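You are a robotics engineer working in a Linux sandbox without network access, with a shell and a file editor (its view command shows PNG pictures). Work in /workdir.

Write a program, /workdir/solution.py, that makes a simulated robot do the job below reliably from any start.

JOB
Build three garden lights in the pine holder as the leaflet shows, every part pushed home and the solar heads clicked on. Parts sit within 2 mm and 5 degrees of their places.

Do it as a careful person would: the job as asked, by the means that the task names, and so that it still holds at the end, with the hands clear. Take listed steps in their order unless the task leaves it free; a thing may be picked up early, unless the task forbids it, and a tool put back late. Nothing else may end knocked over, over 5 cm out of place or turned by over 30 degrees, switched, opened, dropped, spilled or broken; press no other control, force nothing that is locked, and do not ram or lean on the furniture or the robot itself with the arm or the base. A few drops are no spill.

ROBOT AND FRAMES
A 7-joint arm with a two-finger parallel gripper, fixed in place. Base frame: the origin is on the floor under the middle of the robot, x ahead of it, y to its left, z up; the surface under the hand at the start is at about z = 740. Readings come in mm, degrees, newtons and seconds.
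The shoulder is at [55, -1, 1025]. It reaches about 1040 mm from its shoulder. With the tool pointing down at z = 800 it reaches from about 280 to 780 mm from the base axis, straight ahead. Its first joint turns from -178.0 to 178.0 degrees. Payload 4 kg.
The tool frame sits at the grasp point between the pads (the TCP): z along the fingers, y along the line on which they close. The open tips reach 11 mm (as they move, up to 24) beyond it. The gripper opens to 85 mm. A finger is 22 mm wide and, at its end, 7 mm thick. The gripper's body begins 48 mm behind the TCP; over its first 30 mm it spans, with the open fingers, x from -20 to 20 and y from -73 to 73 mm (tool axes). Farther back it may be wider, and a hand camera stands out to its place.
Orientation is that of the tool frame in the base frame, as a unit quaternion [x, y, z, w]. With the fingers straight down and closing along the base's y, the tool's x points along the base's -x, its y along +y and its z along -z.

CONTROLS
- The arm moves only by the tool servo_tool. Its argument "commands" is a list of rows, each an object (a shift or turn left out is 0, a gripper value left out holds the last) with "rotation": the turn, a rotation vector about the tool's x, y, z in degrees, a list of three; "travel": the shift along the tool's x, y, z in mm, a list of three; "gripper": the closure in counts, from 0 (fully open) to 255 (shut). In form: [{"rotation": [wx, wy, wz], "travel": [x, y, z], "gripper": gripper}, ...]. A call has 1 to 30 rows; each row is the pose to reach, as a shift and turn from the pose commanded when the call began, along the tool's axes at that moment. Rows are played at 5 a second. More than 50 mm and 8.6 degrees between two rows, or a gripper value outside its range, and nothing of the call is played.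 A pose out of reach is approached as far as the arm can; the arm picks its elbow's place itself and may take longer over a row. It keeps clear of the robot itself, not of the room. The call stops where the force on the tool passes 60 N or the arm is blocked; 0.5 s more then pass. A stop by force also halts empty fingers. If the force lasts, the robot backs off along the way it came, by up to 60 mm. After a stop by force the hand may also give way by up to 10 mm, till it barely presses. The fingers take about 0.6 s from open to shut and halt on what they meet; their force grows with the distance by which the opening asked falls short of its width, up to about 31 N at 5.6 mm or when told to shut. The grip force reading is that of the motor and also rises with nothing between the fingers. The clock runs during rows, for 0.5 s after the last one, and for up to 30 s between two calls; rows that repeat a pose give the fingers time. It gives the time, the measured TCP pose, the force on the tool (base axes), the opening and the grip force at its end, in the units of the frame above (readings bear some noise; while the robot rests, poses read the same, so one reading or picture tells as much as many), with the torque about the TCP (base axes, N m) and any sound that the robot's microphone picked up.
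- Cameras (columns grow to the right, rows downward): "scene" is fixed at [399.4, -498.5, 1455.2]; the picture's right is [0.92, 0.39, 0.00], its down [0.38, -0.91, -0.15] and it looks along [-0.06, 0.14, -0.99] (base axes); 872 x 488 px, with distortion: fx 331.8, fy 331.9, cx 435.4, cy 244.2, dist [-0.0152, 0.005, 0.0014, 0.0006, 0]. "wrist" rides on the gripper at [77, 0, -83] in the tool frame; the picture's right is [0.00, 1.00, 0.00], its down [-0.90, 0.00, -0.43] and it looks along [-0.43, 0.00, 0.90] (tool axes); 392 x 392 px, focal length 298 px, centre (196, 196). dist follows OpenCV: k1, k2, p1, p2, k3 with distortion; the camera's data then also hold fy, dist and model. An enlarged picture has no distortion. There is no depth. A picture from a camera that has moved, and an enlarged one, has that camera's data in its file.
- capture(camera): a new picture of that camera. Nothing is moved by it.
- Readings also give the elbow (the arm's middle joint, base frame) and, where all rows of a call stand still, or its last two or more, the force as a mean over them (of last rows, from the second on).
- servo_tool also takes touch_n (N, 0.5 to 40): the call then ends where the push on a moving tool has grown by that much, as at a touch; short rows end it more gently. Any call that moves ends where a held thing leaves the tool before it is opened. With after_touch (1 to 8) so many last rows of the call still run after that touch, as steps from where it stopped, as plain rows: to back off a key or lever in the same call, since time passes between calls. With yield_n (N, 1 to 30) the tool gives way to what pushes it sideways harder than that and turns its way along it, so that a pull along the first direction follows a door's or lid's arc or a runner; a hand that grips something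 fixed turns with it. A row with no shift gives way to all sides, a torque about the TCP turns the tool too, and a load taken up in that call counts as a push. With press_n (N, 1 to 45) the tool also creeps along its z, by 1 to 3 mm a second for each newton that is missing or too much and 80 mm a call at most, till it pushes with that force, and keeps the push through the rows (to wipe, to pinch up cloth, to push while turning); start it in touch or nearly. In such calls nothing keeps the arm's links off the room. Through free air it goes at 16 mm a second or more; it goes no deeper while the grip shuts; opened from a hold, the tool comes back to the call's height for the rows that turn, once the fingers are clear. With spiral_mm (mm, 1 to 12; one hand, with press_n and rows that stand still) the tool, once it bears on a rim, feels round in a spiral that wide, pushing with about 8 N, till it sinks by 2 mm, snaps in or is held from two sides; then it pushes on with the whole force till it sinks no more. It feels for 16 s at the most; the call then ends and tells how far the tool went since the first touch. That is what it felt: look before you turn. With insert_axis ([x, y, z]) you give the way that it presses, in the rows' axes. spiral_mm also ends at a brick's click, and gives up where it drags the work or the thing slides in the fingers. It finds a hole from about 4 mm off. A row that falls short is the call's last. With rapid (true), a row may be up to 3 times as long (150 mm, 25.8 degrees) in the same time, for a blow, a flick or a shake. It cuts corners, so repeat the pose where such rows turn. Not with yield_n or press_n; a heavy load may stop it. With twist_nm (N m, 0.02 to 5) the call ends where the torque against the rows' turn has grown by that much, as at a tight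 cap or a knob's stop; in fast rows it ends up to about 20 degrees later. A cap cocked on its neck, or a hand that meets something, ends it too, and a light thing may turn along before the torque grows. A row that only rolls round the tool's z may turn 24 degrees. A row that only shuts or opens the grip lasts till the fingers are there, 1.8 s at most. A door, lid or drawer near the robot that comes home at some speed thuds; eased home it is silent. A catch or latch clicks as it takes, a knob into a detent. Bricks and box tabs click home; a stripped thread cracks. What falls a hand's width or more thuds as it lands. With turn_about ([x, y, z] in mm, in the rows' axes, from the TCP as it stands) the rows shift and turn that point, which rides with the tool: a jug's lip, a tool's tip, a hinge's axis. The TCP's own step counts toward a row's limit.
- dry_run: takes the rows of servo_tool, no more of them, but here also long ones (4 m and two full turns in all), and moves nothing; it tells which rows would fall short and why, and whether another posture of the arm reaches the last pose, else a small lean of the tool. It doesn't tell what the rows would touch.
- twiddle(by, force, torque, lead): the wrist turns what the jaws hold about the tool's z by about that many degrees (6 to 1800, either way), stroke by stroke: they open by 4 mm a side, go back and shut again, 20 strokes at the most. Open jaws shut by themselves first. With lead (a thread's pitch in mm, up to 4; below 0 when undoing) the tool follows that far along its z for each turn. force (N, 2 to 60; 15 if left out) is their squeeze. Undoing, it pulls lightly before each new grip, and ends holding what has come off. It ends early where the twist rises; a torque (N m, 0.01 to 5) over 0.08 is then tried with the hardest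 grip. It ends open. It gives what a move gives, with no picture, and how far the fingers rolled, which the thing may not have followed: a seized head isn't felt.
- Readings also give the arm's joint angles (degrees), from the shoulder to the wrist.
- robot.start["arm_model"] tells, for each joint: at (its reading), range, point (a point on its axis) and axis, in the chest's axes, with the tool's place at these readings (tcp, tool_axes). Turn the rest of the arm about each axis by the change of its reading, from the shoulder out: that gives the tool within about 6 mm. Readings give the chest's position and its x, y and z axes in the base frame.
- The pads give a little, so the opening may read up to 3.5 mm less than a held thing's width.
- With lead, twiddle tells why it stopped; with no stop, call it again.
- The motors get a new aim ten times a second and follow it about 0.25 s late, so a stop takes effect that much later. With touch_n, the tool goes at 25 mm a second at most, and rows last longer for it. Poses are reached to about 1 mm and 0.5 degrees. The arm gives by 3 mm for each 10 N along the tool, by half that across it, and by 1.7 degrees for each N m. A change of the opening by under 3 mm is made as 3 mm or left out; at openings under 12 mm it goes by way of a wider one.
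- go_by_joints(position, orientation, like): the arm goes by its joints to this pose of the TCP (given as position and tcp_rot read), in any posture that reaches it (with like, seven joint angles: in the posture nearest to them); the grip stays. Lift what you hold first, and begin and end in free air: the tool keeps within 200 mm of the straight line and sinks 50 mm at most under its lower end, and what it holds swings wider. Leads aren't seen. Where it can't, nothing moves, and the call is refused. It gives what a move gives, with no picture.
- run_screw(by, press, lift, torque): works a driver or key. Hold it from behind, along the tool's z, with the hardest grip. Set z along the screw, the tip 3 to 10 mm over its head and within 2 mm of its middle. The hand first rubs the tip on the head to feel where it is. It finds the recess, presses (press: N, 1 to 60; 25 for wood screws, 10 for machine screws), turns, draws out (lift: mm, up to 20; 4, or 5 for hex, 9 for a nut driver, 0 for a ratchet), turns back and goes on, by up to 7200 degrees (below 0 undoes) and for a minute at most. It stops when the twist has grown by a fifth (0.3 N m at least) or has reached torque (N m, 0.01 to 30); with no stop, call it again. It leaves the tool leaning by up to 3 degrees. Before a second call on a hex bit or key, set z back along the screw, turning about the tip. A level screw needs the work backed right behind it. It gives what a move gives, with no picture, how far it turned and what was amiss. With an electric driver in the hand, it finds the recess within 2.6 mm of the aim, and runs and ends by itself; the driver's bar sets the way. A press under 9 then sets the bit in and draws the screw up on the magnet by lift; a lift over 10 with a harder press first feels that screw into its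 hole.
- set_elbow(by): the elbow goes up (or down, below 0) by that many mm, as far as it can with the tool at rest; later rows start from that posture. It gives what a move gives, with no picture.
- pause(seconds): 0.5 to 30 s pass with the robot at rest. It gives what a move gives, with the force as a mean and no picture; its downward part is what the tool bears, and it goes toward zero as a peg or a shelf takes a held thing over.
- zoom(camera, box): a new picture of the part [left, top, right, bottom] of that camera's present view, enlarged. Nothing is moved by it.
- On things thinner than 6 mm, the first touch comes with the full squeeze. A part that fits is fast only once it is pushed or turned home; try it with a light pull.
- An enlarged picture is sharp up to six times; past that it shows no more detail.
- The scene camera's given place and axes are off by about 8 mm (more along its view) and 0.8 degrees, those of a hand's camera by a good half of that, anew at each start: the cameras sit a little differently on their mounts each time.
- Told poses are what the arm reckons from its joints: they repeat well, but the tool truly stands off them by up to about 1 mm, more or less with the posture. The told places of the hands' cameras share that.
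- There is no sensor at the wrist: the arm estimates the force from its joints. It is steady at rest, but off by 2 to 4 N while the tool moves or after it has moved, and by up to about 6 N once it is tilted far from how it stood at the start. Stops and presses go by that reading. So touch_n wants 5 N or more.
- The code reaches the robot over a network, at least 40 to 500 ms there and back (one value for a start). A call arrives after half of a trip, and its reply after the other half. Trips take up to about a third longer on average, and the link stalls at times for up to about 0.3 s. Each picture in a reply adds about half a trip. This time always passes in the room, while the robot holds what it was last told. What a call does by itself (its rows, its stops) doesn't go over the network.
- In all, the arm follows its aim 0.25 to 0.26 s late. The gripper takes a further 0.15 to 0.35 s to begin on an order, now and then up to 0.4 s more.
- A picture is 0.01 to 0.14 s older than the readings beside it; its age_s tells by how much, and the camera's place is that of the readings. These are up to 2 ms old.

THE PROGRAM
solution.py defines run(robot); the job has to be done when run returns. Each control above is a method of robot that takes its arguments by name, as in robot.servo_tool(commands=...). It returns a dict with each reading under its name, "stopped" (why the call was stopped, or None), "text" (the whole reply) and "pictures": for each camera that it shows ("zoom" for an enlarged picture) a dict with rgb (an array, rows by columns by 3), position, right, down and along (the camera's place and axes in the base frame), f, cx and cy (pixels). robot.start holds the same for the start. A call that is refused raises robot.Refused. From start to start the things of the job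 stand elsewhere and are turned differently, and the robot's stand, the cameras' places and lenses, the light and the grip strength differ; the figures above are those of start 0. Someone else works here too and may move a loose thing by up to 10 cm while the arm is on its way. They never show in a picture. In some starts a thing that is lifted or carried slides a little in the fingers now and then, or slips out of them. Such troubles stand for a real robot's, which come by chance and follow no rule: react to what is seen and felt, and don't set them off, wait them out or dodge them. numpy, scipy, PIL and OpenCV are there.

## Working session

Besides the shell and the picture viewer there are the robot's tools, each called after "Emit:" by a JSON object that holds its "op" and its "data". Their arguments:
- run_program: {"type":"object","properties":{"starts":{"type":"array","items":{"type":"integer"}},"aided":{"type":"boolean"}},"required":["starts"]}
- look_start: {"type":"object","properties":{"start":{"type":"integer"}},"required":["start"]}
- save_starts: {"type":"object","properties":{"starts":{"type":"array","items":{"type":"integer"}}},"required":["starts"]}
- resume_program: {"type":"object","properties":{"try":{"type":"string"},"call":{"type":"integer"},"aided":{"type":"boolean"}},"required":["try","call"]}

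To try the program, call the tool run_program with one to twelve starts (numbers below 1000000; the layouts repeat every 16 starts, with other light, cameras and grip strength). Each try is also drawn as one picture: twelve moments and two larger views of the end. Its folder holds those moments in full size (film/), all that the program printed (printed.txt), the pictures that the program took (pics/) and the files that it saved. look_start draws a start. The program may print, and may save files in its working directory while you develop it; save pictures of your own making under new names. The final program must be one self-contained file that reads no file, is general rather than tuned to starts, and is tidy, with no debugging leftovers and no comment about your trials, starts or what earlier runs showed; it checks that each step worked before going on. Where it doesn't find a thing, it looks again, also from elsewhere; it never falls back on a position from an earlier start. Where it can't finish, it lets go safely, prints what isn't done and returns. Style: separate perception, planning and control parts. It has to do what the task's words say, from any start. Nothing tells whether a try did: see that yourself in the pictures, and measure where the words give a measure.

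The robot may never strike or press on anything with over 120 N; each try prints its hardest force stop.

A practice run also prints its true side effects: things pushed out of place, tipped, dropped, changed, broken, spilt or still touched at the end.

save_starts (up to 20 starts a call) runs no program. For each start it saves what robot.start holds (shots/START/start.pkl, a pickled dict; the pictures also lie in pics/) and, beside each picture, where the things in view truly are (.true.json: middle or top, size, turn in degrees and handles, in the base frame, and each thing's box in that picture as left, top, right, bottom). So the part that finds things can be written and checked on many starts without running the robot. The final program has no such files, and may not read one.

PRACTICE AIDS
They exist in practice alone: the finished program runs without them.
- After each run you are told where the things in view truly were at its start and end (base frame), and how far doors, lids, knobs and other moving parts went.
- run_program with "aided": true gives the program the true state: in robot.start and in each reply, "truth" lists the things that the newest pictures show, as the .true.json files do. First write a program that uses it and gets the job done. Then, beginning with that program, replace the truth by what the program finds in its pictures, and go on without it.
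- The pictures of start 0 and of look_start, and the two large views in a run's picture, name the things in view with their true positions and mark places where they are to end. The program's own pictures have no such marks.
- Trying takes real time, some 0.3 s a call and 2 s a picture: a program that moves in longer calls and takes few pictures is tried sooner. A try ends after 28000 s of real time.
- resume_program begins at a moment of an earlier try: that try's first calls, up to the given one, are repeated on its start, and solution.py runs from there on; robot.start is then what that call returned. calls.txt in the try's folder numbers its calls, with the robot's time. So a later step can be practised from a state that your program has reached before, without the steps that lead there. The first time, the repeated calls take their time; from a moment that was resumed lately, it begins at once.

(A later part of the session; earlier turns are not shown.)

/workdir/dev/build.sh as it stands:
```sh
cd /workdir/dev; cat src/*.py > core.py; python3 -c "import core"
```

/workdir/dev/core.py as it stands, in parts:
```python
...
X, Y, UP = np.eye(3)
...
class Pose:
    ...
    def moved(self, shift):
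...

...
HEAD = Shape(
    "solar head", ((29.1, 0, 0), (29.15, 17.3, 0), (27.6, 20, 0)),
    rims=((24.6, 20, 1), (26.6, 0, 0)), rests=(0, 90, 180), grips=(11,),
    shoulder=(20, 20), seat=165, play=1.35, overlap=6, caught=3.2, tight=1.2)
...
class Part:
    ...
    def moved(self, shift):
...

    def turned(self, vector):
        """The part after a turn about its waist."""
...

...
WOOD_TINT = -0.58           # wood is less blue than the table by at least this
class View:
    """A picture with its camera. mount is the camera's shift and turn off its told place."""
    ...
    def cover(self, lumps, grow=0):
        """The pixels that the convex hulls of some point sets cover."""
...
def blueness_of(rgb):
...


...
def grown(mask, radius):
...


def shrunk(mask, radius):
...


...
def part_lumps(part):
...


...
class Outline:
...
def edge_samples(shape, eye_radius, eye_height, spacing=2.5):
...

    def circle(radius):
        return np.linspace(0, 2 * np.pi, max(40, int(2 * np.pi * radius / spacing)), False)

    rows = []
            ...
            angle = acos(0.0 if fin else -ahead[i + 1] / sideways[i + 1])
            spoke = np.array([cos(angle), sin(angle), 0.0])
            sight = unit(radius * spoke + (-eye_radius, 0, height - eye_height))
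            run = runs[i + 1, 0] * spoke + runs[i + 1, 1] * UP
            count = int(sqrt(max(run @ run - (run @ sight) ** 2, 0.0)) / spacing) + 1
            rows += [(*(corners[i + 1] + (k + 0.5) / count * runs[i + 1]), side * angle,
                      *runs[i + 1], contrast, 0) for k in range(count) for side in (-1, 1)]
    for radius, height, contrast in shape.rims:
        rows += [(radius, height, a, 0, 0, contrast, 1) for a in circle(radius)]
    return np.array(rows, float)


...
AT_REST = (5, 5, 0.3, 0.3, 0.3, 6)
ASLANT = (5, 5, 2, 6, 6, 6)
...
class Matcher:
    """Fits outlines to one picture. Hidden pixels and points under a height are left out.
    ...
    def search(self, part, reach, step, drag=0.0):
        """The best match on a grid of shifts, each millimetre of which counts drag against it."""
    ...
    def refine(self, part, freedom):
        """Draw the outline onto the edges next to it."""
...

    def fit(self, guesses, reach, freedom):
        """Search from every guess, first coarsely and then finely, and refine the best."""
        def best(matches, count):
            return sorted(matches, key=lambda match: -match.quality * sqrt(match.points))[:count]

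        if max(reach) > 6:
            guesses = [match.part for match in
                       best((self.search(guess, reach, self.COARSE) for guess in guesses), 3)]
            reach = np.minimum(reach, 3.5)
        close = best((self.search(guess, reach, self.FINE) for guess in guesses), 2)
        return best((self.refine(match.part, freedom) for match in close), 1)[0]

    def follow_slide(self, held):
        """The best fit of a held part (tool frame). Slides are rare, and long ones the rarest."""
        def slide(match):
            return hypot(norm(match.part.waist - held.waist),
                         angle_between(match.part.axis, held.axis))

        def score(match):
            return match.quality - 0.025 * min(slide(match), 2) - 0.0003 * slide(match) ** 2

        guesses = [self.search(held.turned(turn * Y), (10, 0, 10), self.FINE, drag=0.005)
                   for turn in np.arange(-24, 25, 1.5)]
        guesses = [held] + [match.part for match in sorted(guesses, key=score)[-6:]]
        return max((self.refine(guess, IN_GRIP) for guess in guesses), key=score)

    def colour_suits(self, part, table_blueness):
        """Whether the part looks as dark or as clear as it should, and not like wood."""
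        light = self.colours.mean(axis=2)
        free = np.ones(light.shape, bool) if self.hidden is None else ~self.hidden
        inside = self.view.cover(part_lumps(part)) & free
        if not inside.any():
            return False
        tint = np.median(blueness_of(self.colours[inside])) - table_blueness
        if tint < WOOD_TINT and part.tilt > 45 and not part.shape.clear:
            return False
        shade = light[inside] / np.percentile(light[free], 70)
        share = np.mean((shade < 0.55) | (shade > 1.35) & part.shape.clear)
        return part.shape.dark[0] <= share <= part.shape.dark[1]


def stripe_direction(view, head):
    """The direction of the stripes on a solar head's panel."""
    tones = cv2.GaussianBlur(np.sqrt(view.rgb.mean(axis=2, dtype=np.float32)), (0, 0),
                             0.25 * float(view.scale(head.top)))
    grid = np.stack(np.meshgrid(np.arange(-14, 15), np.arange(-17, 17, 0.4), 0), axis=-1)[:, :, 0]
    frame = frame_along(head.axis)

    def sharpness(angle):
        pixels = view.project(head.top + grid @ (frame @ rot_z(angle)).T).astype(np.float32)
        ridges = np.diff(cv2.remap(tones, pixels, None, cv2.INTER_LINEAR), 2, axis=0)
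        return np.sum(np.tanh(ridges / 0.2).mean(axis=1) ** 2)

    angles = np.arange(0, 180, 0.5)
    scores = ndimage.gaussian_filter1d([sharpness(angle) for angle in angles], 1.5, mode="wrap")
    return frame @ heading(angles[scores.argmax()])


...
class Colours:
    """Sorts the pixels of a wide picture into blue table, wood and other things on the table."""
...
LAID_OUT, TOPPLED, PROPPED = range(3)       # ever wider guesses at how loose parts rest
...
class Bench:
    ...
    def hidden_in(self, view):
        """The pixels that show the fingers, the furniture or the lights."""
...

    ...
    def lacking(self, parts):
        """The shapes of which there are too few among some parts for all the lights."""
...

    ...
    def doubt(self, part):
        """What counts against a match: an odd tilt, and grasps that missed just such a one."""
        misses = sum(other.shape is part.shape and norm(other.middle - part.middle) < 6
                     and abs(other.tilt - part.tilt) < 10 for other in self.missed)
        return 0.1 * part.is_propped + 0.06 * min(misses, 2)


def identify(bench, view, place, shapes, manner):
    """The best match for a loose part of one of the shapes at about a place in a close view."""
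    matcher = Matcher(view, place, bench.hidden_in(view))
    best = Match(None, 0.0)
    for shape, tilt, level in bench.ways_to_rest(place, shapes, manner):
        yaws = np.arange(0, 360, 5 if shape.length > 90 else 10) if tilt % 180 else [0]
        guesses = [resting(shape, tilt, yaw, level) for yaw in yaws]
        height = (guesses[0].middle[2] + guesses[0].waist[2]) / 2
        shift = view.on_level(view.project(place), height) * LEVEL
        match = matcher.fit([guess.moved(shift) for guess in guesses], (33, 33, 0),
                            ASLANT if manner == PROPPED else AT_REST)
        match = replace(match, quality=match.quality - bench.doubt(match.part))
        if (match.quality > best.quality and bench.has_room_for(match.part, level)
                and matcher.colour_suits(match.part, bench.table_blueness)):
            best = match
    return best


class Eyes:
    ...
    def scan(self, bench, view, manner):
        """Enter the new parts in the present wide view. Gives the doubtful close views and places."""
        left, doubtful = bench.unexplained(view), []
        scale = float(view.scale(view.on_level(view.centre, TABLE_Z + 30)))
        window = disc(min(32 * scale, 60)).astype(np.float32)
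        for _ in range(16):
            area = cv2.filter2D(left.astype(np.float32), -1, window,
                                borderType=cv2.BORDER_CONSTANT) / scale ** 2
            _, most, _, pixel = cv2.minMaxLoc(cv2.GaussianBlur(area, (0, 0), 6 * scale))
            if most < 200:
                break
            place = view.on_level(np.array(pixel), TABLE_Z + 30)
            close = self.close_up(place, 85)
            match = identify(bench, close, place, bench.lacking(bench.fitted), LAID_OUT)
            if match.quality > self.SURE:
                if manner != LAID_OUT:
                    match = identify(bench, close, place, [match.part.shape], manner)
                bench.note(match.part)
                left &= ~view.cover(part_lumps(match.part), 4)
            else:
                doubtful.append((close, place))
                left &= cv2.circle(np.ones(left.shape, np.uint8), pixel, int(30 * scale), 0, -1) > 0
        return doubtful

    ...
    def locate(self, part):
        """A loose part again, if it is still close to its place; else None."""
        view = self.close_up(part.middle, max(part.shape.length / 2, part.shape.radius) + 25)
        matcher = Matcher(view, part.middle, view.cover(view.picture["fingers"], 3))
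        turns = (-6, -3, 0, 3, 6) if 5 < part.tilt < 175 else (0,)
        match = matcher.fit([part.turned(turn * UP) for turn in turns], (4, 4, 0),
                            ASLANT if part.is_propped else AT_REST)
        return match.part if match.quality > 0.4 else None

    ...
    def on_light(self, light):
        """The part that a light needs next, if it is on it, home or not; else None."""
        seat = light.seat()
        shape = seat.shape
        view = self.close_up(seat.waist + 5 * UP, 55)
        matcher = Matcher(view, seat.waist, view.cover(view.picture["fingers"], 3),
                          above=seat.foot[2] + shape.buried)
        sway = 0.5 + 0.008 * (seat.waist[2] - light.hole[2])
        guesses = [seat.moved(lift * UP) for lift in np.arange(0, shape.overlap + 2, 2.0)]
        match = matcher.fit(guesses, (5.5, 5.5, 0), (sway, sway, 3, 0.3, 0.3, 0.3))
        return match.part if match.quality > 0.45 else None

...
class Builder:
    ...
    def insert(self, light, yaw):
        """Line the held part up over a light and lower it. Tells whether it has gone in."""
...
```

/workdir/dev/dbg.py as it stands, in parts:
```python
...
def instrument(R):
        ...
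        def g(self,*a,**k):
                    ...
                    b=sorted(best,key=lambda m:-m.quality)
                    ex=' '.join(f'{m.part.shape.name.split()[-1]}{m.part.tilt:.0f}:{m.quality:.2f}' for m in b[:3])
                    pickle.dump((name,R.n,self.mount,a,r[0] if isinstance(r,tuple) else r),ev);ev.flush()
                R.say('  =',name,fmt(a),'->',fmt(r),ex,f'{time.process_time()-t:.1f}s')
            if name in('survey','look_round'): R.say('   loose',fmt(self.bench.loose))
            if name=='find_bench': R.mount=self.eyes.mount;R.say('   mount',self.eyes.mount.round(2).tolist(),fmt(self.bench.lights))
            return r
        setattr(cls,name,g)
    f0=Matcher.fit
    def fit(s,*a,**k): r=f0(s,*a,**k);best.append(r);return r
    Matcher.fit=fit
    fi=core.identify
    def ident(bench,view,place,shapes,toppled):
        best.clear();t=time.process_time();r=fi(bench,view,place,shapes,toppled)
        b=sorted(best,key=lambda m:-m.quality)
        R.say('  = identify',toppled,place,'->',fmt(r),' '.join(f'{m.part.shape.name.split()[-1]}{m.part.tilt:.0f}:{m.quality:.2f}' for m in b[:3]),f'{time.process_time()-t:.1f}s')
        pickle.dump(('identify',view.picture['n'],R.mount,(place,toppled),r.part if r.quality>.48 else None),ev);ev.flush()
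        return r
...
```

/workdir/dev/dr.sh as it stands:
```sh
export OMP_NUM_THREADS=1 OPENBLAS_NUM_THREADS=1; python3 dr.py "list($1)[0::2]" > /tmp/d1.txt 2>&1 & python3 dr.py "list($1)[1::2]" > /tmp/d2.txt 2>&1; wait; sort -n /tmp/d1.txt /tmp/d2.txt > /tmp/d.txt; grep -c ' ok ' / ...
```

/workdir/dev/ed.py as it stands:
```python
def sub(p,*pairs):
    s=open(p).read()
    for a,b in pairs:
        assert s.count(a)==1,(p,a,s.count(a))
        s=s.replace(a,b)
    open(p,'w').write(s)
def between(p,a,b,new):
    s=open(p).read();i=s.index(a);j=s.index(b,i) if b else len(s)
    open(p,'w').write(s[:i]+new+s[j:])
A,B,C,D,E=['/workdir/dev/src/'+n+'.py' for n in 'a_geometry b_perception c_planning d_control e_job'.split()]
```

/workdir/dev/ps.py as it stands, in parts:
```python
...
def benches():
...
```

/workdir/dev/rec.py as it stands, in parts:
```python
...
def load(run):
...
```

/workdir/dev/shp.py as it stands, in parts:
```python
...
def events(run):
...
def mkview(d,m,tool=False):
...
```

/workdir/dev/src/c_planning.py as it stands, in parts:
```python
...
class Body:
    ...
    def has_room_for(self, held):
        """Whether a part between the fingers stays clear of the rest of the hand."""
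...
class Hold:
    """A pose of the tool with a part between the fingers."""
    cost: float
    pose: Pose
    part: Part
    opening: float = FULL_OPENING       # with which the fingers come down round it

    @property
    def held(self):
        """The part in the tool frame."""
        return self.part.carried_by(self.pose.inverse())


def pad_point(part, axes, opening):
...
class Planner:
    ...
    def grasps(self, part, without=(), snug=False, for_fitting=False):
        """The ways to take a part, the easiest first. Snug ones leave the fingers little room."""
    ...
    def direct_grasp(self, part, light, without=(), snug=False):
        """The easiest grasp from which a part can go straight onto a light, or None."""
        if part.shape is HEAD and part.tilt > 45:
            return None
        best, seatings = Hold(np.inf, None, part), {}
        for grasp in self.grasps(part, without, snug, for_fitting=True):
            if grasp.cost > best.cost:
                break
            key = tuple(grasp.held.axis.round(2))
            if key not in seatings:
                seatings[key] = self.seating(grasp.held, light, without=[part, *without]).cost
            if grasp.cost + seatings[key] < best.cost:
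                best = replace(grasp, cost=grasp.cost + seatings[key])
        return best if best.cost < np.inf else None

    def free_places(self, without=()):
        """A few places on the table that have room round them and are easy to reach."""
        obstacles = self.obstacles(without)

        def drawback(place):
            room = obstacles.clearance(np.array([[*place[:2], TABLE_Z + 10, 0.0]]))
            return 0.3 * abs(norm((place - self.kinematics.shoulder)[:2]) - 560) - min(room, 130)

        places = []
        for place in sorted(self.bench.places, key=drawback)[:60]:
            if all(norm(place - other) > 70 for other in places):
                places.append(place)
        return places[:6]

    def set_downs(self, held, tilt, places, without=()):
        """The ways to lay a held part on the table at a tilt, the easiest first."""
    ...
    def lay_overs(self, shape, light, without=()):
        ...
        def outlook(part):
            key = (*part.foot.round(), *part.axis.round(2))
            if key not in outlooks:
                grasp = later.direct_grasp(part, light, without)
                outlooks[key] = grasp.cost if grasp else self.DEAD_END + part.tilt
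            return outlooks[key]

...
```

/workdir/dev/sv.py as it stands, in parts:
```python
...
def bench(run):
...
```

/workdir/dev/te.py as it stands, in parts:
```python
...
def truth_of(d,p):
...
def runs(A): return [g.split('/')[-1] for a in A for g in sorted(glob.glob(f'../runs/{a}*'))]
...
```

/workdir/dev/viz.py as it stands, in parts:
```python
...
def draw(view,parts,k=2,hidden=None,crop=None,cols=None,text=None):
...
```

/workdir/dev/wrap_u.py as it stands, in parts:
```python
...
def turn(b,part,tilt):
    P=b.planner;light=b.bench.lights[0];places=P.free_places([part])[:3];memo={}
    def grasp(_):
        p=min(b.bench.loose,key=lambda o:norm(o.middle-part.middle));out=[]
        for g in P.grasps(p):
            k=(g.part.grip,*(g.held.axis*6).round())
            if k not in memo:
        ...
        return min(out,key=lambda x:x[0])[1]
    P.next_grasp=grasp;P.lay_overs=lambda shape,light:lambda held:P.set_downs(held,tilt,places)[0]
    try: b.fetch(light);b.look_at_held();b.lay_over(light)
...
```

View /tmp/m.png

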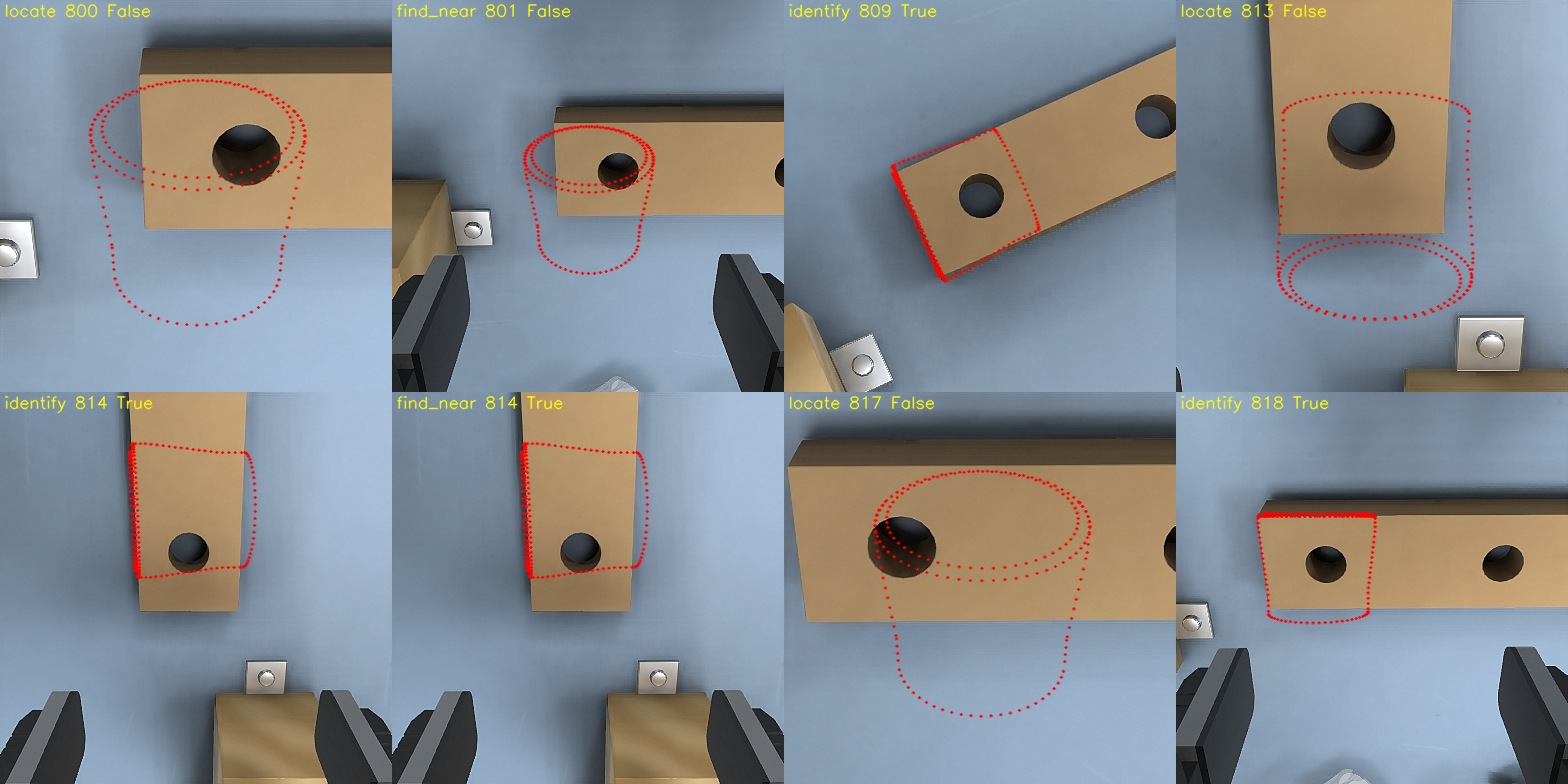

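```bash
cd /workdir/dev; cat > ir.py <<'EOF'
"""identify regression: true toppled parts and phantoms.  ir.py part(0/1)"""
from ps import *
BS={n:B for n,B,K in benches()}
def cases():
    for run in runs(['023_start7','023_start80','024','019_start69','019_start64','022_start75']):
        L=load(run);P={d['n']:d for d in L};B=BS[int(run.split('start')[1])%16];seen=[]
        tb=np.median([Colours(View(d)).table_blueness for d in [d for d in L if d['cam']=='wrist'][:5]])
        for name,n,m,a,r in events(run):
            if name!='identify' or a[1]!=1: continue
            d=P[n];key=np.r_[a[0],d['read']['position']]
            if any(norm(key-k)<30 for k in seen): continue
            seen.append(key);B.loose=[];B.missed=[];B.table_blueness=tb
            yield run,n,B,mkview(d,m),a[0],d
def texture(v,p):
    M=Matcher(v,p.middle);ins=shrunk(v.cover(part_lumps(p)),2*M.scale)
    s=norm(M.slopes[M.FINE].mean(-1),axis=-1);return np.median(s[ins]) if ins.any() else 0,np.median(s)
if __name__=='__main__':
  R=[]
  for i,(run,n,B,v,place,d) in enumerate(cases()):
    if i%2!=int(sys.argv[1]): continue
    for sh in (SPIKE,STEM,LENS,HEAD):
        x=identify(B,v,place,[sh],TOPPLED)
        if x.part is None or x.quality<.3: continue
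        t=truth_of(d,x.part);ok=t is not None and norm(x.part.middle-t['centre'])<6 and (abs(x.part.tilt-(t.get('tilt') or 0))<8 or sh is SPIKE)
        near=min(d['truth'],key=lambda t:norm((x.part.middle-t['centre'])[:2]),default=dict(name='-'))['name']
        R.append((run,n,sh.name,round(x.part.tilt),x.quality,ok,*texture(v,x.part),near,x.part.middle))
  pickle.dump(R,open(f'/tmp/ir{sys.argv[1]}.pkl','wb'))
EOF
cat > ir.sh <<'EOF'
export OMP_NUM_THREADS=1 OPENBLAS_NUM_THREADS=1; python3 ir.py 0 & python3 ir.py 1; wait; python3 - <<'E'
import pickle,numpy as np,collections
R=sum((pickle.load(open(f'/tmp/ir{i}.pkl','rb')) for i in (0,1)),[]);D=collections.defaultdict(list)
for r in R: D[r[2][-4:],int(round(r[3]/90))*90,bool(r[5])].append(r)
for k in sorted(D):
    L=sorted(D[k],key=lambda r:r[4]);q=np.array([r[4] for r in L]);t=np.array([r[6] for r in L])
    print(*k,len(L),'q',np.percentile(q,[0,25,50,100]).round(2),'tex',np.percentile(t,[0,50,100]).round(3),'' if k[2] else [(r[0][2]+r[0][-2:],r[1],round(r[4],2),round(float(r[6]),2),r[8][-5:]) for r in L[-3:]])
E
EOF
time sh ir.sh
```

```text
Still running in the background as job /tmp/bash_jobs.1000/cd0568fa123e (pid 8121).
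```

```bash
cat /tmp/bash_jobs.1000/cd0568fa123e/stdout /tmp/bash_jobs.1000/cd0568fa123e/stderr
```

```text
head 0 False 38 q [0.38 0.43 0.46 0.58] tex [0.061 0.197 0.267] [('477', 198, 0.56, 0.26, ' base'), ('477', 205, 0.58, 0.22, ' base'), ('377', 265, 0.58, 0.21, ' base')]
head 0 True 23 q [0.59 0.73 0.77 0.82] tex [0.088 0.146 0.225] 
head 90 False 60 q [0.3  0.34 0.38 0.6 ] tex [0.049 0.12  0.407] [('969', 200, 0.59, 0.32, ' stem'), ('275', 62, 0.6, 0.12, ' head'), ('969', 202, 0.6, 0.27, ' stem')]
head 90 True 25 q [0.36 0.5  0.61 0.79] tex [0.145 0.191 0.25 ] 
head 180 False 26 q [0.33 0.4  0.45 0.73] tex [0.066 0.181 0.294] [('485', 212, 0.49, 0.29, ' base'), ('485', 218, 0.71, 0.16, ' head'), ('378', 209, 0.73, 0.26, ' head')]
head 180 True 2 q [0.63 0.65 0.68 0.72] tex [0.102 0.11  0.119] 
lens 0 False 1 q [0.58 0.58 0.58 0.58] tex [0.108 0.108 0.108] [('486', 183, 0.58, 0.11, ' head')]
lens 0 True 27 q [0.58 0.65 0.69 0.8 ] tex [0.057 0.078 0.109] 
lens 90 False 69 q [0.31 0.37 0.42 0.67] tex [0.028 0.093 0.228] [('485', 49, 0.59, 0.03, ' base'), ('969', 338, 0.6, 0.06, ' base'), ('485', 229, 0.67, 0.08, ' stem')]
lens 90 True 31 q [0.33 0.4  0.48 0.61] tex [0.076 0.098 0.124] 
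lens 180 False 1 q [0.34 0.34 0.34 0.34] tex [0.126 0.126 0.126] [('477', 224, 0.34, 0.13, 'spike')]
pike 90 False 25 q [0.3  0.31 0.33 0.43] tex [0.086 0.163 0.3  ] [('486', 185, 0.41, 0.22, ' base'), ('964', 358, 0.42, 0.14, ' base'), ('486', 177, 0.43, 0.16, ' base')]
pike 90 True 46 q [0.32 0.68 0.71 0.83] tex [0.159 0.246 0.318] 
stem 0 False 19 q [0.3  0.31 0.31 0.36] tex [0.092 0.234 0.337] [('378', 1212, 0.34, 0.17, ' head'), ('380', 251, 0.35, 0.25, ' base'), ('378', 209, 0.36, 0.3, ' head')]
stem 0 True 31 q [0.69 0.72 0.76 0.93] tex [0.063 0.137 0.277] 
stem 90 False 58 q [0.3  0.32 0.35 0.45] tex [0.043 0.112 0.349] [('378', 439, 0.42, 0.22, 'spike'), ('275', 58, 0.43, 0.11, ' head'), ('378', 259, 0.45, 0.11, ' head')]
stem 90 True 2 q [0.52 0.53 0.53 0.54] tex [0.369 0.37  0.37 ] 

real	14m38.000s
user	28m39.576s
sys	0m2.750s
```

```bash
cd /workdir/dev; cat > /tmp/mk.py <<'EOF'
import sys;sys.path.insert(0,'/workdir/dev')
from ir import *
R=sum((pickle.load(open(f'/tmp/ir{i}.pkl','rb')) for i in (0,1)),[])
keep=collections.defaultdict(list)
for r in R:
    if r[5] and r[3]>20 and 'spike' not in r[2] or not r[5] and r[4]>.41 or r[5] and (r[1]%5==0 or r[4]<.6): keep[r[0],r[1]].append(r[2])
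C=[(run,n,B.trays,B.table_blueness,v,place,d['truth'],keep[run,n]) for run,n,B,v,place,d in cases() if (run,n) in keep]
pickle.dump(C,open('ir_cases.pkl','wb'));print(len(C),sum(len(c[-1]) for c in C))
out=[]
sel=sorted([r for r in R if r[5] and 'lens' in r[2] and r[3]>60],key=lambda r:r[4])[::4]
for r in sel:
    c=[c for c in C if c[:2]==r[:2]][0];B=BS[int(c[0].split('start')[1])%16];B.table_blueness=c[3]
    x=identify(B,c[4],c[5],[LENS],TOPPLED)
    from viz import draw
    out.append(cv2.resize(draw(c[4],[x.part],2,crop=(x.part.middle,45),text=f'{r[0][-2:]} {r[1]} q{x.quality:.2f} t{x.part.tilt:.0f}'),(380,380)))
cv2.imwrite('/tmp/m.png',np.vstack([np.hstack(out[:4]),np.hstack(out[4:8])])[...,::-1])
EOF
rm -f /tmp/m.png; python3 /tmp/mk.py
```

```text
176 210
```

View /tmp/m.png

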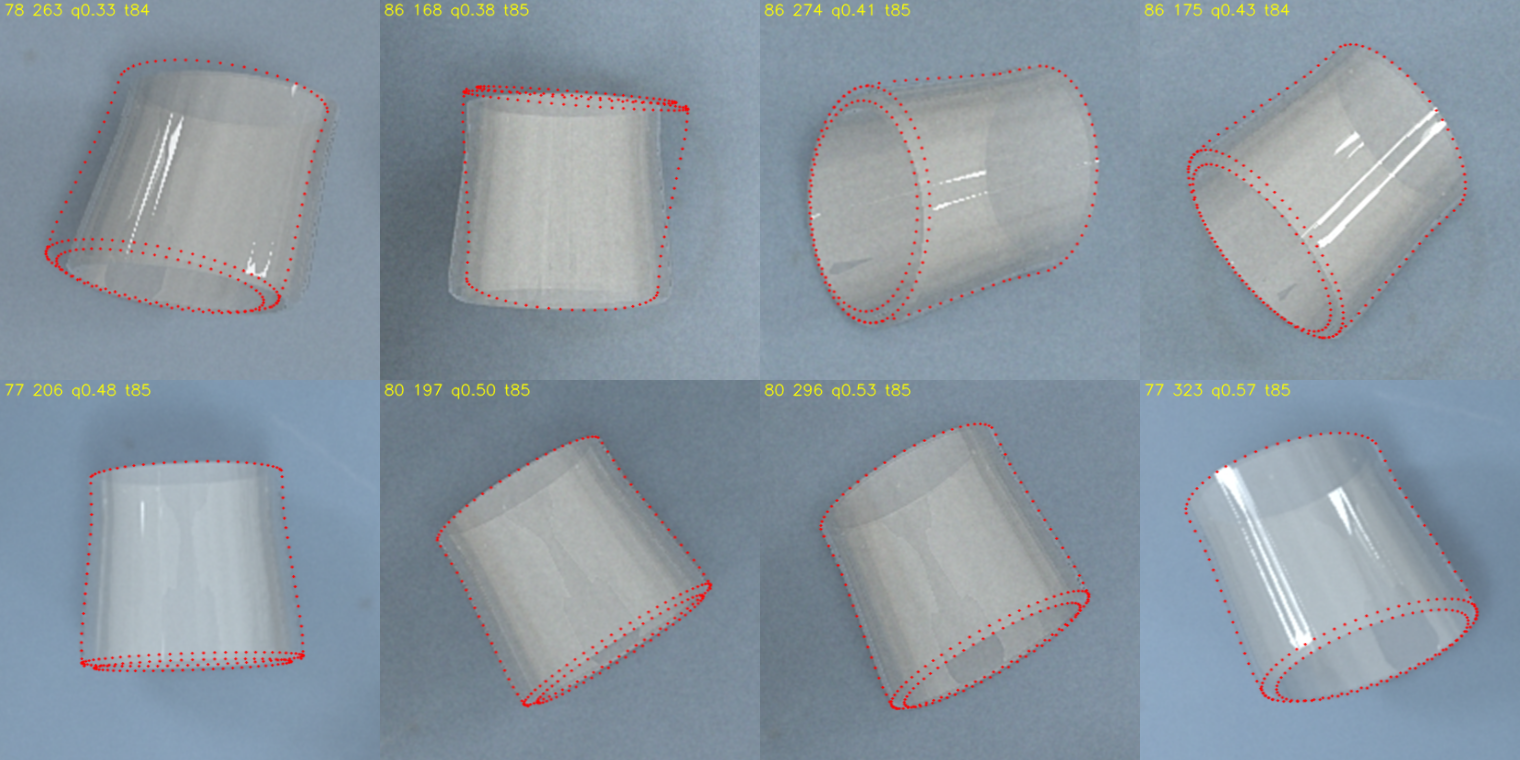

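```bash
cd /workdir/dev; cat > /tmp/e.py <<'EOF'
import sys;sys.path.insert(0,'/workdir/dev')
from ed import *
sub(B,("""    def circle(radius):
        return np.linspace(0, 2 * np.pi, max(40, int(2 * np.pi * radius / spacing)), False)
""","""    def circle(radius, share=1.0):
        return np.linspace(0, 2 * np.pi, int(share * max(40, 2 * np.pi * radius / spacing)), False)
"""),
("""        rows += [(radius, height, a, 0, 0, contrast, 1) for a in circle(radius)]
""","""        face_on = min(1.0, 1.5 * abs(eye_height - height) / hypot(eye_radius, eye_height - height))
        rows += [(radius, height, a, 0, 0, contrast, 1) for a in circle(radius, face_on)]
"""))
EOF
python3 /tmp/e.py; ./build.sh; cat > ir2.py <<'EOF'
"""identify regression on cached cases"""
from ps import *
BS={n:B for n,B,K in benches()};R=[]
for i,(run,n,trays,tb,v,place,truth,names) in enumerate(pickle.load(open('ir_cases.pkl','rb'))):
    if i%2!=int(sys.argv[1]): continue
    B=BS[int(run.split('start')[1])%16];B.loose=[];B.missed=[];B.table_blueness=tb
    for nm in names:
        x=identify(B,v,place,[SH[nm]],TOPPLED)
        if x.part is None: continue
        t=truth_of(dict(truth=truth),x.part);ok=t is not None and norm(x.part.middle-t['centre'])<6 and (abs(x.part.tilt-(t.get('tilt') or 0))<8 or 'spike' in nm)
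        near=min(truth,key=lambda t:norm((x.part.middle-t['centre'])[:2]),default=dict(name='-',centre=0*X))
        R.append((run,n,nm,round(x.part.tilt),x.quality,ok,i,x.part,near['name'] if norm((near['centre']-x.part.middle)[:2])<50 else '-'))
pickle.dump(R,open(f'/tmp/is{sys.argv[1]}.pkl','wb'))
EOF
cat > ir3.py <<'EOF'
from ps import *
C=pickle.load(open('ir_cases.pkl','rb'));BS={n:B for n,B,K in benches()}
R=sum((pickle.load(open(f'/tmp/is{i}.pkl','rb')) for i in (0,1)),[]);D=collections.defaultdict(list)
np.set_printoptions(precision=2)
def fill(r):
    run,n,trays,tb,v,place,truth,names=C[r[6]];p=cur(r[7]);M=Matcher(v,place,BS[int(run.split('start')[1])%16].hidden_in(v))
    tint=blueness_of(cv2.GaussianBlur(M.colours,(0,0),1.5))-tb;light=M.colours.mean(2);light/=np.percentile(light[~M.hidden],70)
    fg=(tint<-.1)&(tint>WOOD_TINT)|(light<.4)
    ins=v.cover(part_lumps(p));ring=grown(ins,9*M.scale)&~grown(ins,2*M.scale)&~M.hidden
    return fg[ins&~M.hidden].mean(),fg[ring].mean()
for r in R: D[r[2][-4:],int(round(r[3]/90))*90,bool(r[5])].append((r[4],*(fill(r) if len(sys.argv)>1 else (0,0)),r))
for k in sorted(D):
    L=sorted(D[k],key=lambda x:x[0]+.3*(x[1]-2*x[2]));A=np.array([x[:3] for x in L])
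    print(*k,len(L),*[f'{nm}{np.percentile(A[:,j],[0,50,100])}' for j,nm in enumerate(('q','in','out')) if A[:,j].any()],' '.join(f'({x[3][0][2]}{x[3][0][-2:]}:{x[3][1]} {x[0]:.2f} {x[1]:.1f} {x[2]:.1f} {x[3][8][-4:]})' for x in (L[:3] if k[2] else L[-3:])))
EOF
export OMP_NUM_THREADS=1 OPENBLAS_NUM_THREADS=1; time (python3 ir2.py 0 & python3 ir2.py 1; wait); python3 ir3.py f
```

```text
head 0 False 36 q[0.21 0.46 0.58] in[0.12 0.53 0.7 ] out[0.   0.   0.08] (477:198 0.56 0.6 0.0 base) (477:205 0.58 0.5 0.0 base) (377:265 0.58 0.5 0.0 base)
head 0 True 7 q[0.59 0.78 0.8 ] in[0.67 0.74 0.88] (486:196 0.59 0.7 0.0 head) (378:210 0.77 0.7 0.0 head) (378:940 0.78 0.7 0.0 head)
head 90 False 20 q[0.32 0.46 0.6 ] in[0.08 0.68 0.98] out[0.   0.09 0.44] (969:200 0.52 0.8 0.1 stem) (378:204 0.52 0.8 0.1 head) (969:202 0.60 0.9 0.2 stem)
head 90 True 25 q[0.4  0.64 0.79] in[0.73 0.8  0.91] out[0.   0.   0.09] (378:943 0.40 0.7 0.0 head) (478:129 0.41 0.7 0.0 head) (485:203 0.44 0.8 0.0 head)
head 180 False 18 q[0.42 0.47 0.73] in[0.17 0.52 0.91] out[0.   0.   0.14] (485:212 0.49 0.6 0.0 base) (485:218 0.71 0.8 0.0 head) (378:209 0.73 0.9 0.0 head)
head 180 True 2 q[0.63 0.68 0.72] in[0.86 0.91 0.96] (486:191 0.63 0.9 0.0 head) (486:183 0.72 1.0 0.0 head)
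lens 0 False 3 q[0.23 0.23 0.58] in[0.03 0.4  0.95] out[0.1  0.13 0.25] (969:201 0.23 0.0 0.3 stem) (969:200 0.23 0.4 0.1 stem) (486:183 0.58 1.0 0.1 head)
lens 0 True 6 q[0.58 0.61 0.7 ] in[0.14 0.18 0.2 ] (478:146 0.59 0.1 0.0 lens) (378:222 0.59 0.1 0.0 lens) (380:366 0.58 0.2 0.0 lens)
lens 90 False 26 q[0.27 0.37 0.5 ] in[0.   0.13 0.82] out[0.02 0.1  0.47] (380:300 0.35 0.8 0.1 lens) (380:257 0.39 0.8 0.1 lens) (485:201 0.50 0.8 0.1 lens)
lens 90 True 29 q[0.35 0.54 0.66] in[0.83 0.91 0.95] out[0.   0.   0.06] (380:233 0.35 0.8 0.1 lens) (378:263 0.37 0.8 0.1 lens) (378:311 0.37 0.9 0.0 lens)
lens 180 False 6 q[0.25 0.34 0.39] in[0.07 0.27 0.56] out[0.02 0.08 0.37] (485:203 0.34 0.4 0.1 head) (485:223 0.36 0.4 0.0 head) (477:225 0.39 0.6 0.1 head)
pike 90 False 2 q[0.42 0.42 0.43] in[0.5  0.62 0.73] out[0.29 0.44 0.59] (486:177 0.43 0.5 0.6 base) (964:358 0.42 0.7 0.3 base)
pike 90 True 12 q[0.32 0.73 0.83] in[0.94 0.98 1.  ] out[0.   0.05 0.19] (486:203 0.32 1.0 0.0 pike) (380:342 0.58 1.0 0.1 pike) (485:275 0.74 1.0 0.2 pike)
stem 0 False 1 q[0.2 0.2 0.2] in[0.22 0.22 0.22] (275:58 0.20 0.2 0.0 -)
stem 0 True 5 q[0.7  0.75 0.79] in[0.37 0.5  0.8 ] out[0.   0.   0.02] (478:160 0.72 0.5 0.0 stem) (380:265 0.70 0.5 0.0 stem) (380:365 0.79 0.4 0.0 stem)
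stem 90 False 4 q[0.42 0.46 0.46] in[0.5  0.52 0.67] out[0.   0.   0.02] (378:259 0.46 0.5 0.0 head) (477:129 0.46 0.5 0.0 head) (378:439 0.46 0.7 0.0 pike)
stem 90 True 2 q[0.72 0.72 0.73] in[0.87 0.87 0.88] out[0.01 0.02 0.02] (969:202 0.72 0.9 0.0 stem) (969:200 0.73 0.9 0.0 stem)
real	1m23.006s
user	2m30.564s
sys	0m1.703s
```

```bash
cd /workdir/dev; cat > irv.py <<'EOF'
from ps import *
from viz import draw
C=pickle.load(open('ir_cases.pkl','rb'));R=sum((pickle.load(open(f'/tmp/is{i}.pkl','rb')) for i in (0,1)),[]);out=[]
for a in sys.argv[1:]:
    k,n,s=a.split(':')
    r=[r for r in R if r[0][2]+r[0][-2:]==k and r[1]==int(n) and s in r[2]][0]
    out.append(draw(C[r[6]][4],[cur(r[7])],1,text=f'{a} q{r[4]:.2f} t{r[3]}'))
while len(out)%4: out.append(0*out[0])
cv2.imwrite('/tmp/m.png',np.vstack([np.hstack(out[i:i+4]) for i in range(0,len(out),4)])[...,::-1])
EOF
rm -f /tmp/m.png; python3 irv.py 485:218:head 378:209:head 486:183:head 486:183:lens 378:943:head 478:129:head 485:201:lens 380:233:lens
```

```text
(no output)
```

View /tmp/m.png

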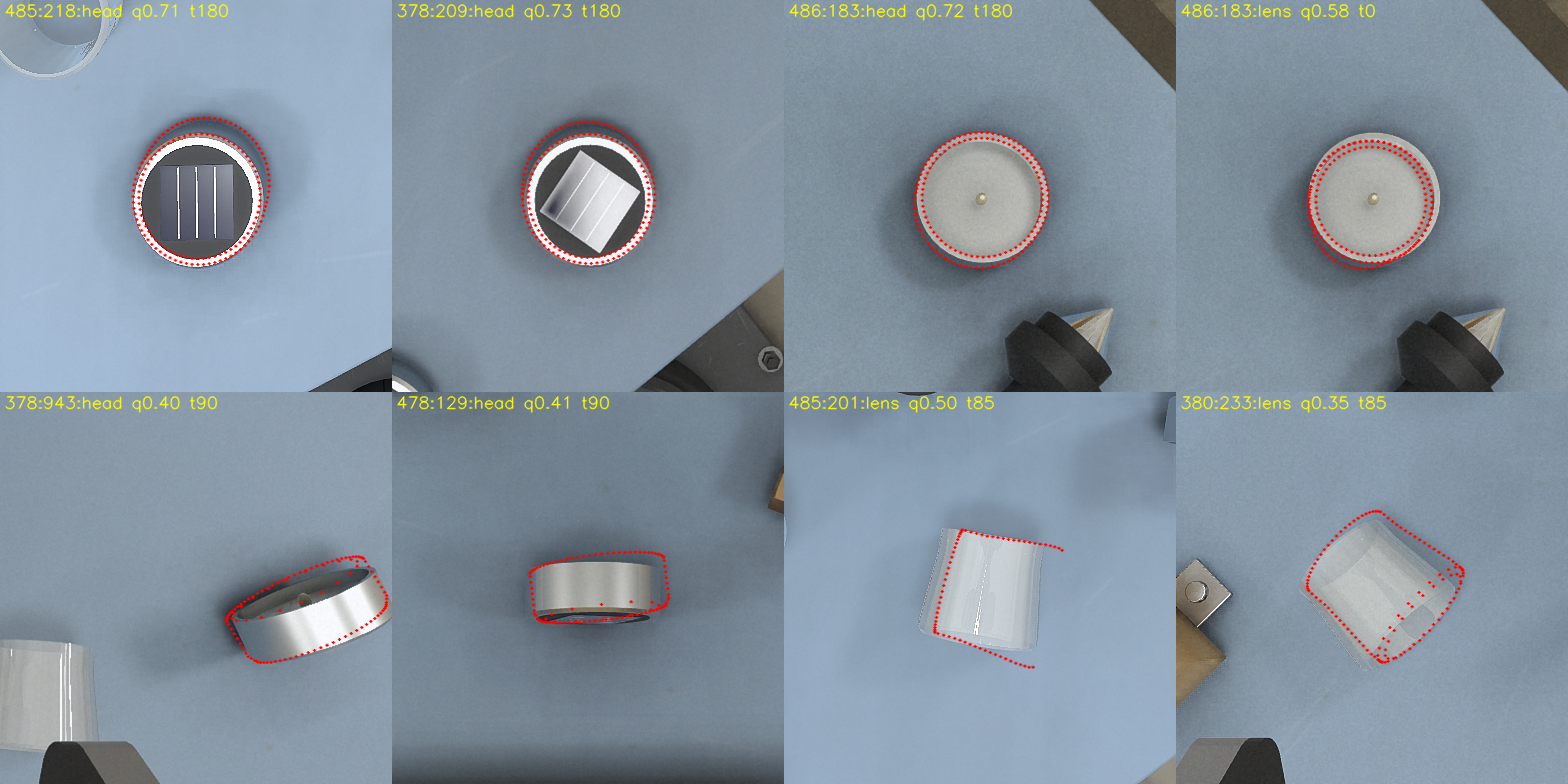

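```bash
cd /workdir/dev; cat > /tmp/e.py <<'EOF'
import sys;sys.path.insert(0,'/workdir/dev')
from ed import *
between(B,"    def fit(self, guesses","    def follow_slide",'''    def fits(self, guesses, reach, freedom, count=2):
        """Search from every guess, coarsely and then finely, and refine so many; the best first."""
        def best(matches, count):
            return sorted(matches, key=lambda match: -match.quality * sqrt(match.points))[:count]

        if max(reach) > 6:
            rough = best((self.search(guess, reach, self.COARSE) for guess in guesses), count + 2)
            guesses, reach = [match.part for match in rough], np.minimum(reach, 3.5)
        close = best((self.search(guess, reach, self.FINE) for guess in guesses), count)
        return best((self.refine(match.part, freedom) for match in close), count)

''')
between(B,"    def colour_suits","def stripe_direction",'''    def colour_bonus(self, part, table_blueness):
        """What the colours add to a match's quality.

        A part must look as dark or as clear as it should. A lying one has faint edges, but it
        fills its outline with a colour that is neither the table's nor that of wood.
        """
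        light = self.colours.mean(axis=2)
        free = np.ones(light.shape, bool) if self.hidden is None else ~self.hidden
        cover = self.view.cover(part_lumps(part))
        inside = cover & free
        around = grown(cover, 9 * self.scale) & ~grown(cover, 2 * self.scale) & free
        if not (inside.any() and around.any()):
            return -1.0
        shade = light / np.percentile(light[free], 70)
        dark = (shade < 0.55) | (shade > 1.35) & (part.shape.clear and not part.is_lying)
        if not part.shape.dark[0] <= dark[inside].mean() <= part.shape.dark[1]:
            return -1.0
        tint = blueness_of(cv2.GaussianBlur(self.colours, (0, 0), 1.5)) - table_blueness
        other = (WOOD_TINT < tint) & (tint < -0.1) | (shade < 0.4)
        return 0.3 * (other[inside].mean() - 2 * other[around].mean() - 0.5) * part.is_lying


''')
sub(A,("""    @property
    def is_propped""","""    @property
    def is_lying(self):
        return 45 < self.tilt < 135

    @property
    def is_propped"""))
sub(B,("""        match = matcher.fit([guess.moved(shift) for guess in guesses], (33, 33, 0),
                            ASLANT if manner == PROPPED else AT_REST)
        match = replace(match, quality=match.quality - bench.doubt(match.part))
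        if (match.quality > best.quality and bench.has_room_for(match.part, level)
                and matcher.colour_suits(match.part, bench.table_blueness)):
            best = match
""","""        for match in matcher.fits([guess.moved(shift) for guess in guesses], (33, 33, 0),
                                  ASLANT if manner == PROPPED else AT_REST,
                                  6 if manner == TOPPLED else 2):
            if match.quality > 0.3 and bench.has_room_for(match.part, level):
                quality = (match.quality - bench.doubt(match.part)
                           + matcher.colour_bonus(match.part, bench.table_blueness))
                best = replace(match, quality=quality) if quality > best.quality else best
"""),
("return 0.1 * part.is_propped + 0.06 * min(misses, 2)","return 0.1 * part.is_propped + 0.08 * (part.tilt > 135) + 0.06 * min(misses, 2)"),
("""matcher.fit([part.turned(turn * UP) for turn in turns], (4, 4, 0),
                            ASLANT if part.is_propped else AT_REST)""","""matcher.fits([part.turned(turn * UP) for turn in turns], (4, 4, 0),
                             ASLANT if part.is_propped else AT_REST)[0]"""),
("matcher.fit(guesses, (5.5, 5.5, 0), (sway, sway, 3, 0.3, 0.3, 0.3))","matcher.fits(guesses, (5.5, 5.5, 0), (sway, sway, 3, 0.3, 0.3, 0.3))[0]"),
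("""bench.lacking(bench.fitted), LAID_OUT)
            if match.quality > self.SURE:
                if manner != LAID_OUT:
                    match = identify(bench, close, place, [match.part.shape], manner)
""","""bench.lacking(bench.fitted), manner)
            if match.quality > self.SURE:
"""))
sub(C,("""                grasp = later.direct_grasp(part, light, without)
                outlooks[key] = grasp.cost if grasp else self.DEAD_END + part.tilt
""","""                outlooks[key] = later.cost_of_using(part, light, without)
"""),
("""    def free_places(self""",'''    def cost_of_using(self, part, light, without):
        """The cost of fitting a part or, failing that, of taking it to turn it nearer upright."""
        direct = self.direct_grasp(part, light, without)
        if direct is not None:
            return direct.cost
        return self.DEAD_END + min((grasp.cost + 3 * max(135 - grasp.held.tilt, 0)
                                    for grasp in self.grasps(part, without)), default=np.inf)

    def free_places(self'''),
("if part.shape is HEAD and part.tilt > 45:","if part.shape is HEAD and part.is_lying:"))
sub('dbg.py',("f0=Matcher.fit\n","f0=Matcher.fits\n"),("best.append(r);return r\n    Matcher.fit=fit","best.append(r[0]);return r\n    Matcher.fits=fit"))
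sub('wrap_u.py',("P.lay_overs=lambda shape,light:lambda held:P.set_downs(held,tilt,places)[0]","P.lay_overs=lambda shape,light:lambda held:min(P.set_downs(held,tilt,places)[:40:4],key=lambda h:h.cost+(min([g.cost for g in P.grasps(h.part) if g.held.tilt<50],default=999) if tilt<180 else 0))"))
EOF
python3 /tmp/e.py; ./build.sh; export OMP_NUM_THREADS=1 OPENBLAS_NUM_THREADS=1; (python3 ir2.py 0 & python3 ir2.py 1; wait); python3 ir3.py | sed 's/ 0.0 0.0//g'; sh dr.sh "[6,141,11,20]"; grep ' ok ' /tmp/d.txt | sed -E 's/ a-?[0-9]+ h.*ng([0-9])/ ng\1/'
```

```text
head 0 False 47 q[0.37 0.45 0.58] (477:198 0.56 base) (477:205 0.58 base) (377:265 0.58 base)
head 0 True 9 q[0.59 0.77 0.8 ] (486:196 0.59 head) (485:218 0.68 head) (378:209 0.73 head)
head 90 False 21 q[0.27 0.42 0.65] (378:204 0.56 head) (969:202 0.59 stem) (485:129 0.65 head)
head 90 True 26 q[0.48 0.75 0.88] (478:129 0.48 head) (378:131 0.54 head) (478:151 0.57 head)
head 180 False 3 q[0.23 0.37 0.4 ] (275:62 0.23 head) (485:222 0.37 lens) (275:53 0.40 head)
head 180 True 2 q[0.55 0.6  0.64] (486:191 0.55 head) (486:183 0.64 head)
lens 0 False 2 q[0.34 0.46 0.58] (485:203 0.34 head) (486:183 0.58 head)
lens 0 True 6 q[0.58 0.61 0.7 ] (380:366 0.58 lens) (478:146 0.59 lens) (378:222 0.59 lens)
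lens 90 False 30 q[0.09 0.24 0.54] (485:223 0.41 head) (477:225 0.53 head) (485:219 0.54 lens)
lens 90 True 31 q[0.45 0.66 0.79] (380:233 0.45 lens) (378:263 0.47 lens) (380:240 0.49 lens)
lens 180 False 1 q[0.25 0.25 0.25] (380:340 0.25 pike)
pike 90 False 2 q[0.23 0.27 0.31] (486:177 0.23 base) (964:358 0.31 base)
pike 90 True 12 q[0.44 0.83 0.97] (486:203 0.44 pike) (380:342 0.68 pike) (485:275 0.77 pike)
stem 0 True 5 q[0.7  0.75 0.79] (380:265 0.70 stem) (478:160 0.72 stem) (380:235 0.75 stem)
stem 90 False 5 q[0.22 0.46 0.51] (378:259 0.46 head) (477:129 0.47 head) (378:439 0.51 pike)
stem 90 True 2 q[0.82 0.82 0.83] (969:202 0.82 stem) (969:200 0.83 stem)
4
6 ok L6 head t180 r645 ng204 [head g1107 l1093 t90] [head g43 l24 t0] 1/1 67s
11 ok L11 lens t180 r499 ng291 [lens g89 l53 t84] 30/20 22s
20 ok L4 head t180 r598 ng222 [head g1109 l1096 t90] [head g41 l24 t0] 0/0 50s
141 ok L13 head t180 r703 ng126 [head g1133 l1118 t90] [head g100 l88 t0] 1/0 72s
```

```bash
cd /workdir/dev; export OMP_NUM_THREADS=1 OPENBLAS_NUM_THREADS=1; python3 rp.py locate,in_hand,on_light '' 024 > /tmp/a.txt & python3 rp.py locate,in_hand,on_light '' 022_start7 > /tmp/b.txt; wait; grep -v mean /tmp/a.txt | grep -v '024_start85 [89]' | head -30; grep mean /tmp/b.txt; grep -v mean /tmp/b.txt | grep -v start74 | head -20
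```

```text
024_start77 81 in_hand solar head [-0.67  0.42 -1.65] q0.85 tilt 0/0
024_start77 331 on_light ground spike [-2.45 -0.54  1.39] q0.73 tilt 0/0
024_start78 337 on_light ground spike [-0.18 -1.77  1.71] q0.87 tilt 0/0
024_start78 378 on_light ground spike [-0.57  0.63  1.89] q0.90 tilt 0/0
024_start78 420 on_light ground spike [-0.71 -0.06  1.79] q0.91 tilt 0/0
024_start78 550 on_light steel stem [-1.05  0.2  -1.63] q0.89 tilt 0/0
024_start78 703 locate ribbed lens None q0.07 tilt 0/0
024_start85 261 in_hand ground spike [0.85 0.23 1.92] q0.77 tilt 90/90
024_start85 345 on_light ground spike [-1.8  -0.13  1.63] q0.88 tilt 0/0
024_start85 394 locate ground spike [-1.7  -0.35 -4.14] q0.64 tilt 101/90
024_start85 436 on_light ground spike [ 0.8  -1.61  2.35] q0.88 tilt 0/0
024_start85 459 in_hand steel stem [-1.7   0.63 -2.11] q0.85 tilt 1/0
024_start85 587 in_hand reflector base [-1.76 -0.68 -1.76] q0.70 tilt 1/1
024_start86 443 on_light ground spike [-0.37 -0.67  2.69] q0.89 tilt 0/0
024_start86 573 on_light steel stem [-0.24 -0.22 -1.68] q0.87 tilt 0/0
024_start86 825 locate ribbed lens None q0.19 tilt 0/0
024_start86 1053 locate solar head None q0.30 tilt 0/0
in_hand ground spike 30 mean [-0.27  0.34  0.37] sd [0.63 0.66 1.04] q [0.67 0.81]
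in_hand reflector base 30 mean [-0.45  0.17  0.11] sd [0.71 0.55 0.58] q [0.56 0.73]
in_hand ribbed lens 30 mean [-0.2  0.1  0.6] sd [0.68 0.46 0.53] q [0.62 0.67]
in_hand solar head 33 mean [-0.35  0.2   0.25] sd [0.65 0.54 0.55] q [0.7  0.84]
in_hand steel stem 30 mean [-0.38 -0.11  0.14] sd [0.63 0.53 0.83] q [0.73 0.8 ]
locate ground spike 30 mean [-0.14  0.07  0.38] sd [0.54 0.47 0.13] q [0.53 0.7 ]
locate reflector base 30 mean [-0.24  0.19  0.  ] sd [0.54 0.48 0.2 ] q [0.55 0.82]
locate ribbed lens 31 mean [-0.25  0.19  0.83] sd [0.44 0.46 0.32] q [0.71 0.8 ]
locate solar head 36 mean [-0.37  0.43  0.05] sd [0.59 0.4  0.3 ] q [0.74 0.84]
locate steel stem 30 mean [-0.58 -0.13 -0.13] sd [0.64 0.65 0.07] q [0.67 0.71]
on_light ground spike 15 mean [-0.46  0.58  2.13] sd [0.97 0.96 0.69] q [0.73 0.89]
on_light reflector base 15 mean [-0.27  0.01  0.49] sd [0.62 0.34 0.47] q [0.76 0.85]
on_light ribbed lens 15 mean [-0.13 -0.1  -0.12] sd [0.65 0.41 0.8 ] q [0.65 0.7 ]
on_light solar head 15 mean [-0.55  0.13 -0.28] sd [0.78 0.67 0.47] q [0.84 0.87]
on_light steel stem 15 mean [-0.65 -0.04 -1.31] sd [0.72 0.78 0.7 ] q [0.8  0.86]
022_start70 100 on_light ground spike [ 0.15 -0.98  2.59] q0.87 tilt 0/0
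022_start70 139 in_hand ground spike [-0.69  0.67  2.1 ] q0.79 tilt 0/1
022_start70 150 on_light ground spike [-1.63  1.49  3.16] q0.87 tilt 0/0
022_start70 212 on_light ground spike [ 0.26 -0.32  1.83] q0.80 tilt 0/0
022_start70 255 locate steel stem [-0.76 -1.78 -0.14] q0.72 tilt 0/0
022_start70 297 locate steel stem [ 0.08 -1.65 -0.13] q0.74 tilt 0/0
022_start70 586 locate ribbed lens [-0.53  0.99  1.62] q0.88 tilt 1/0
022_start73 99 on_light ground spike [-0.32  0.92  2.42] q0.89 tilt 0/0
022_start73 128 in_hand ground spike [ 0.28  2.05 -0.17] q0.82 tilt 0/0
022_start73 139 on_light ground spike [-0.23  1.34  1.69] q0.89 tilt 0/0
022_start73 178 on_light ground spike [-0.83  2.06  2.22] q0.89 tilt 0/0
022_start73 225 on_light steel stem [ 0.35  0.29 -2.18] q0.87 tilt 0/0
022_start73 268 on_light steel stem [ 0.21  1.27 -2.13] q0.86 tilt 0/0
022_start73 310 on_light steel stem [-0.52  0.79 -2.45] q0.84 tilt 0/0
022_start73 582 on_light ribbed lens [ 0.98  0.02 -2.16] q0.71 tilt 0/1
022_start75 96 in_hand ground spike [-0.31  0.5  -3.78] q0.67 tilt 1/1
022_start75 111 on_light ground spike [-1.58 -0.3   3.01] q0.89 tilt 0/0
022_start75 189 on_light ground spike [-1.88  0.32  1.92] q0.88 tilt 0/0
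022_start75 294 in_hand steel stem [-0.34 -0.6   2.15] q0.74 tilt 0/0
022_start75 297 in_hand steel stem [ 0.05 -0.45  3.62] q0.73 tilt 0/0
```

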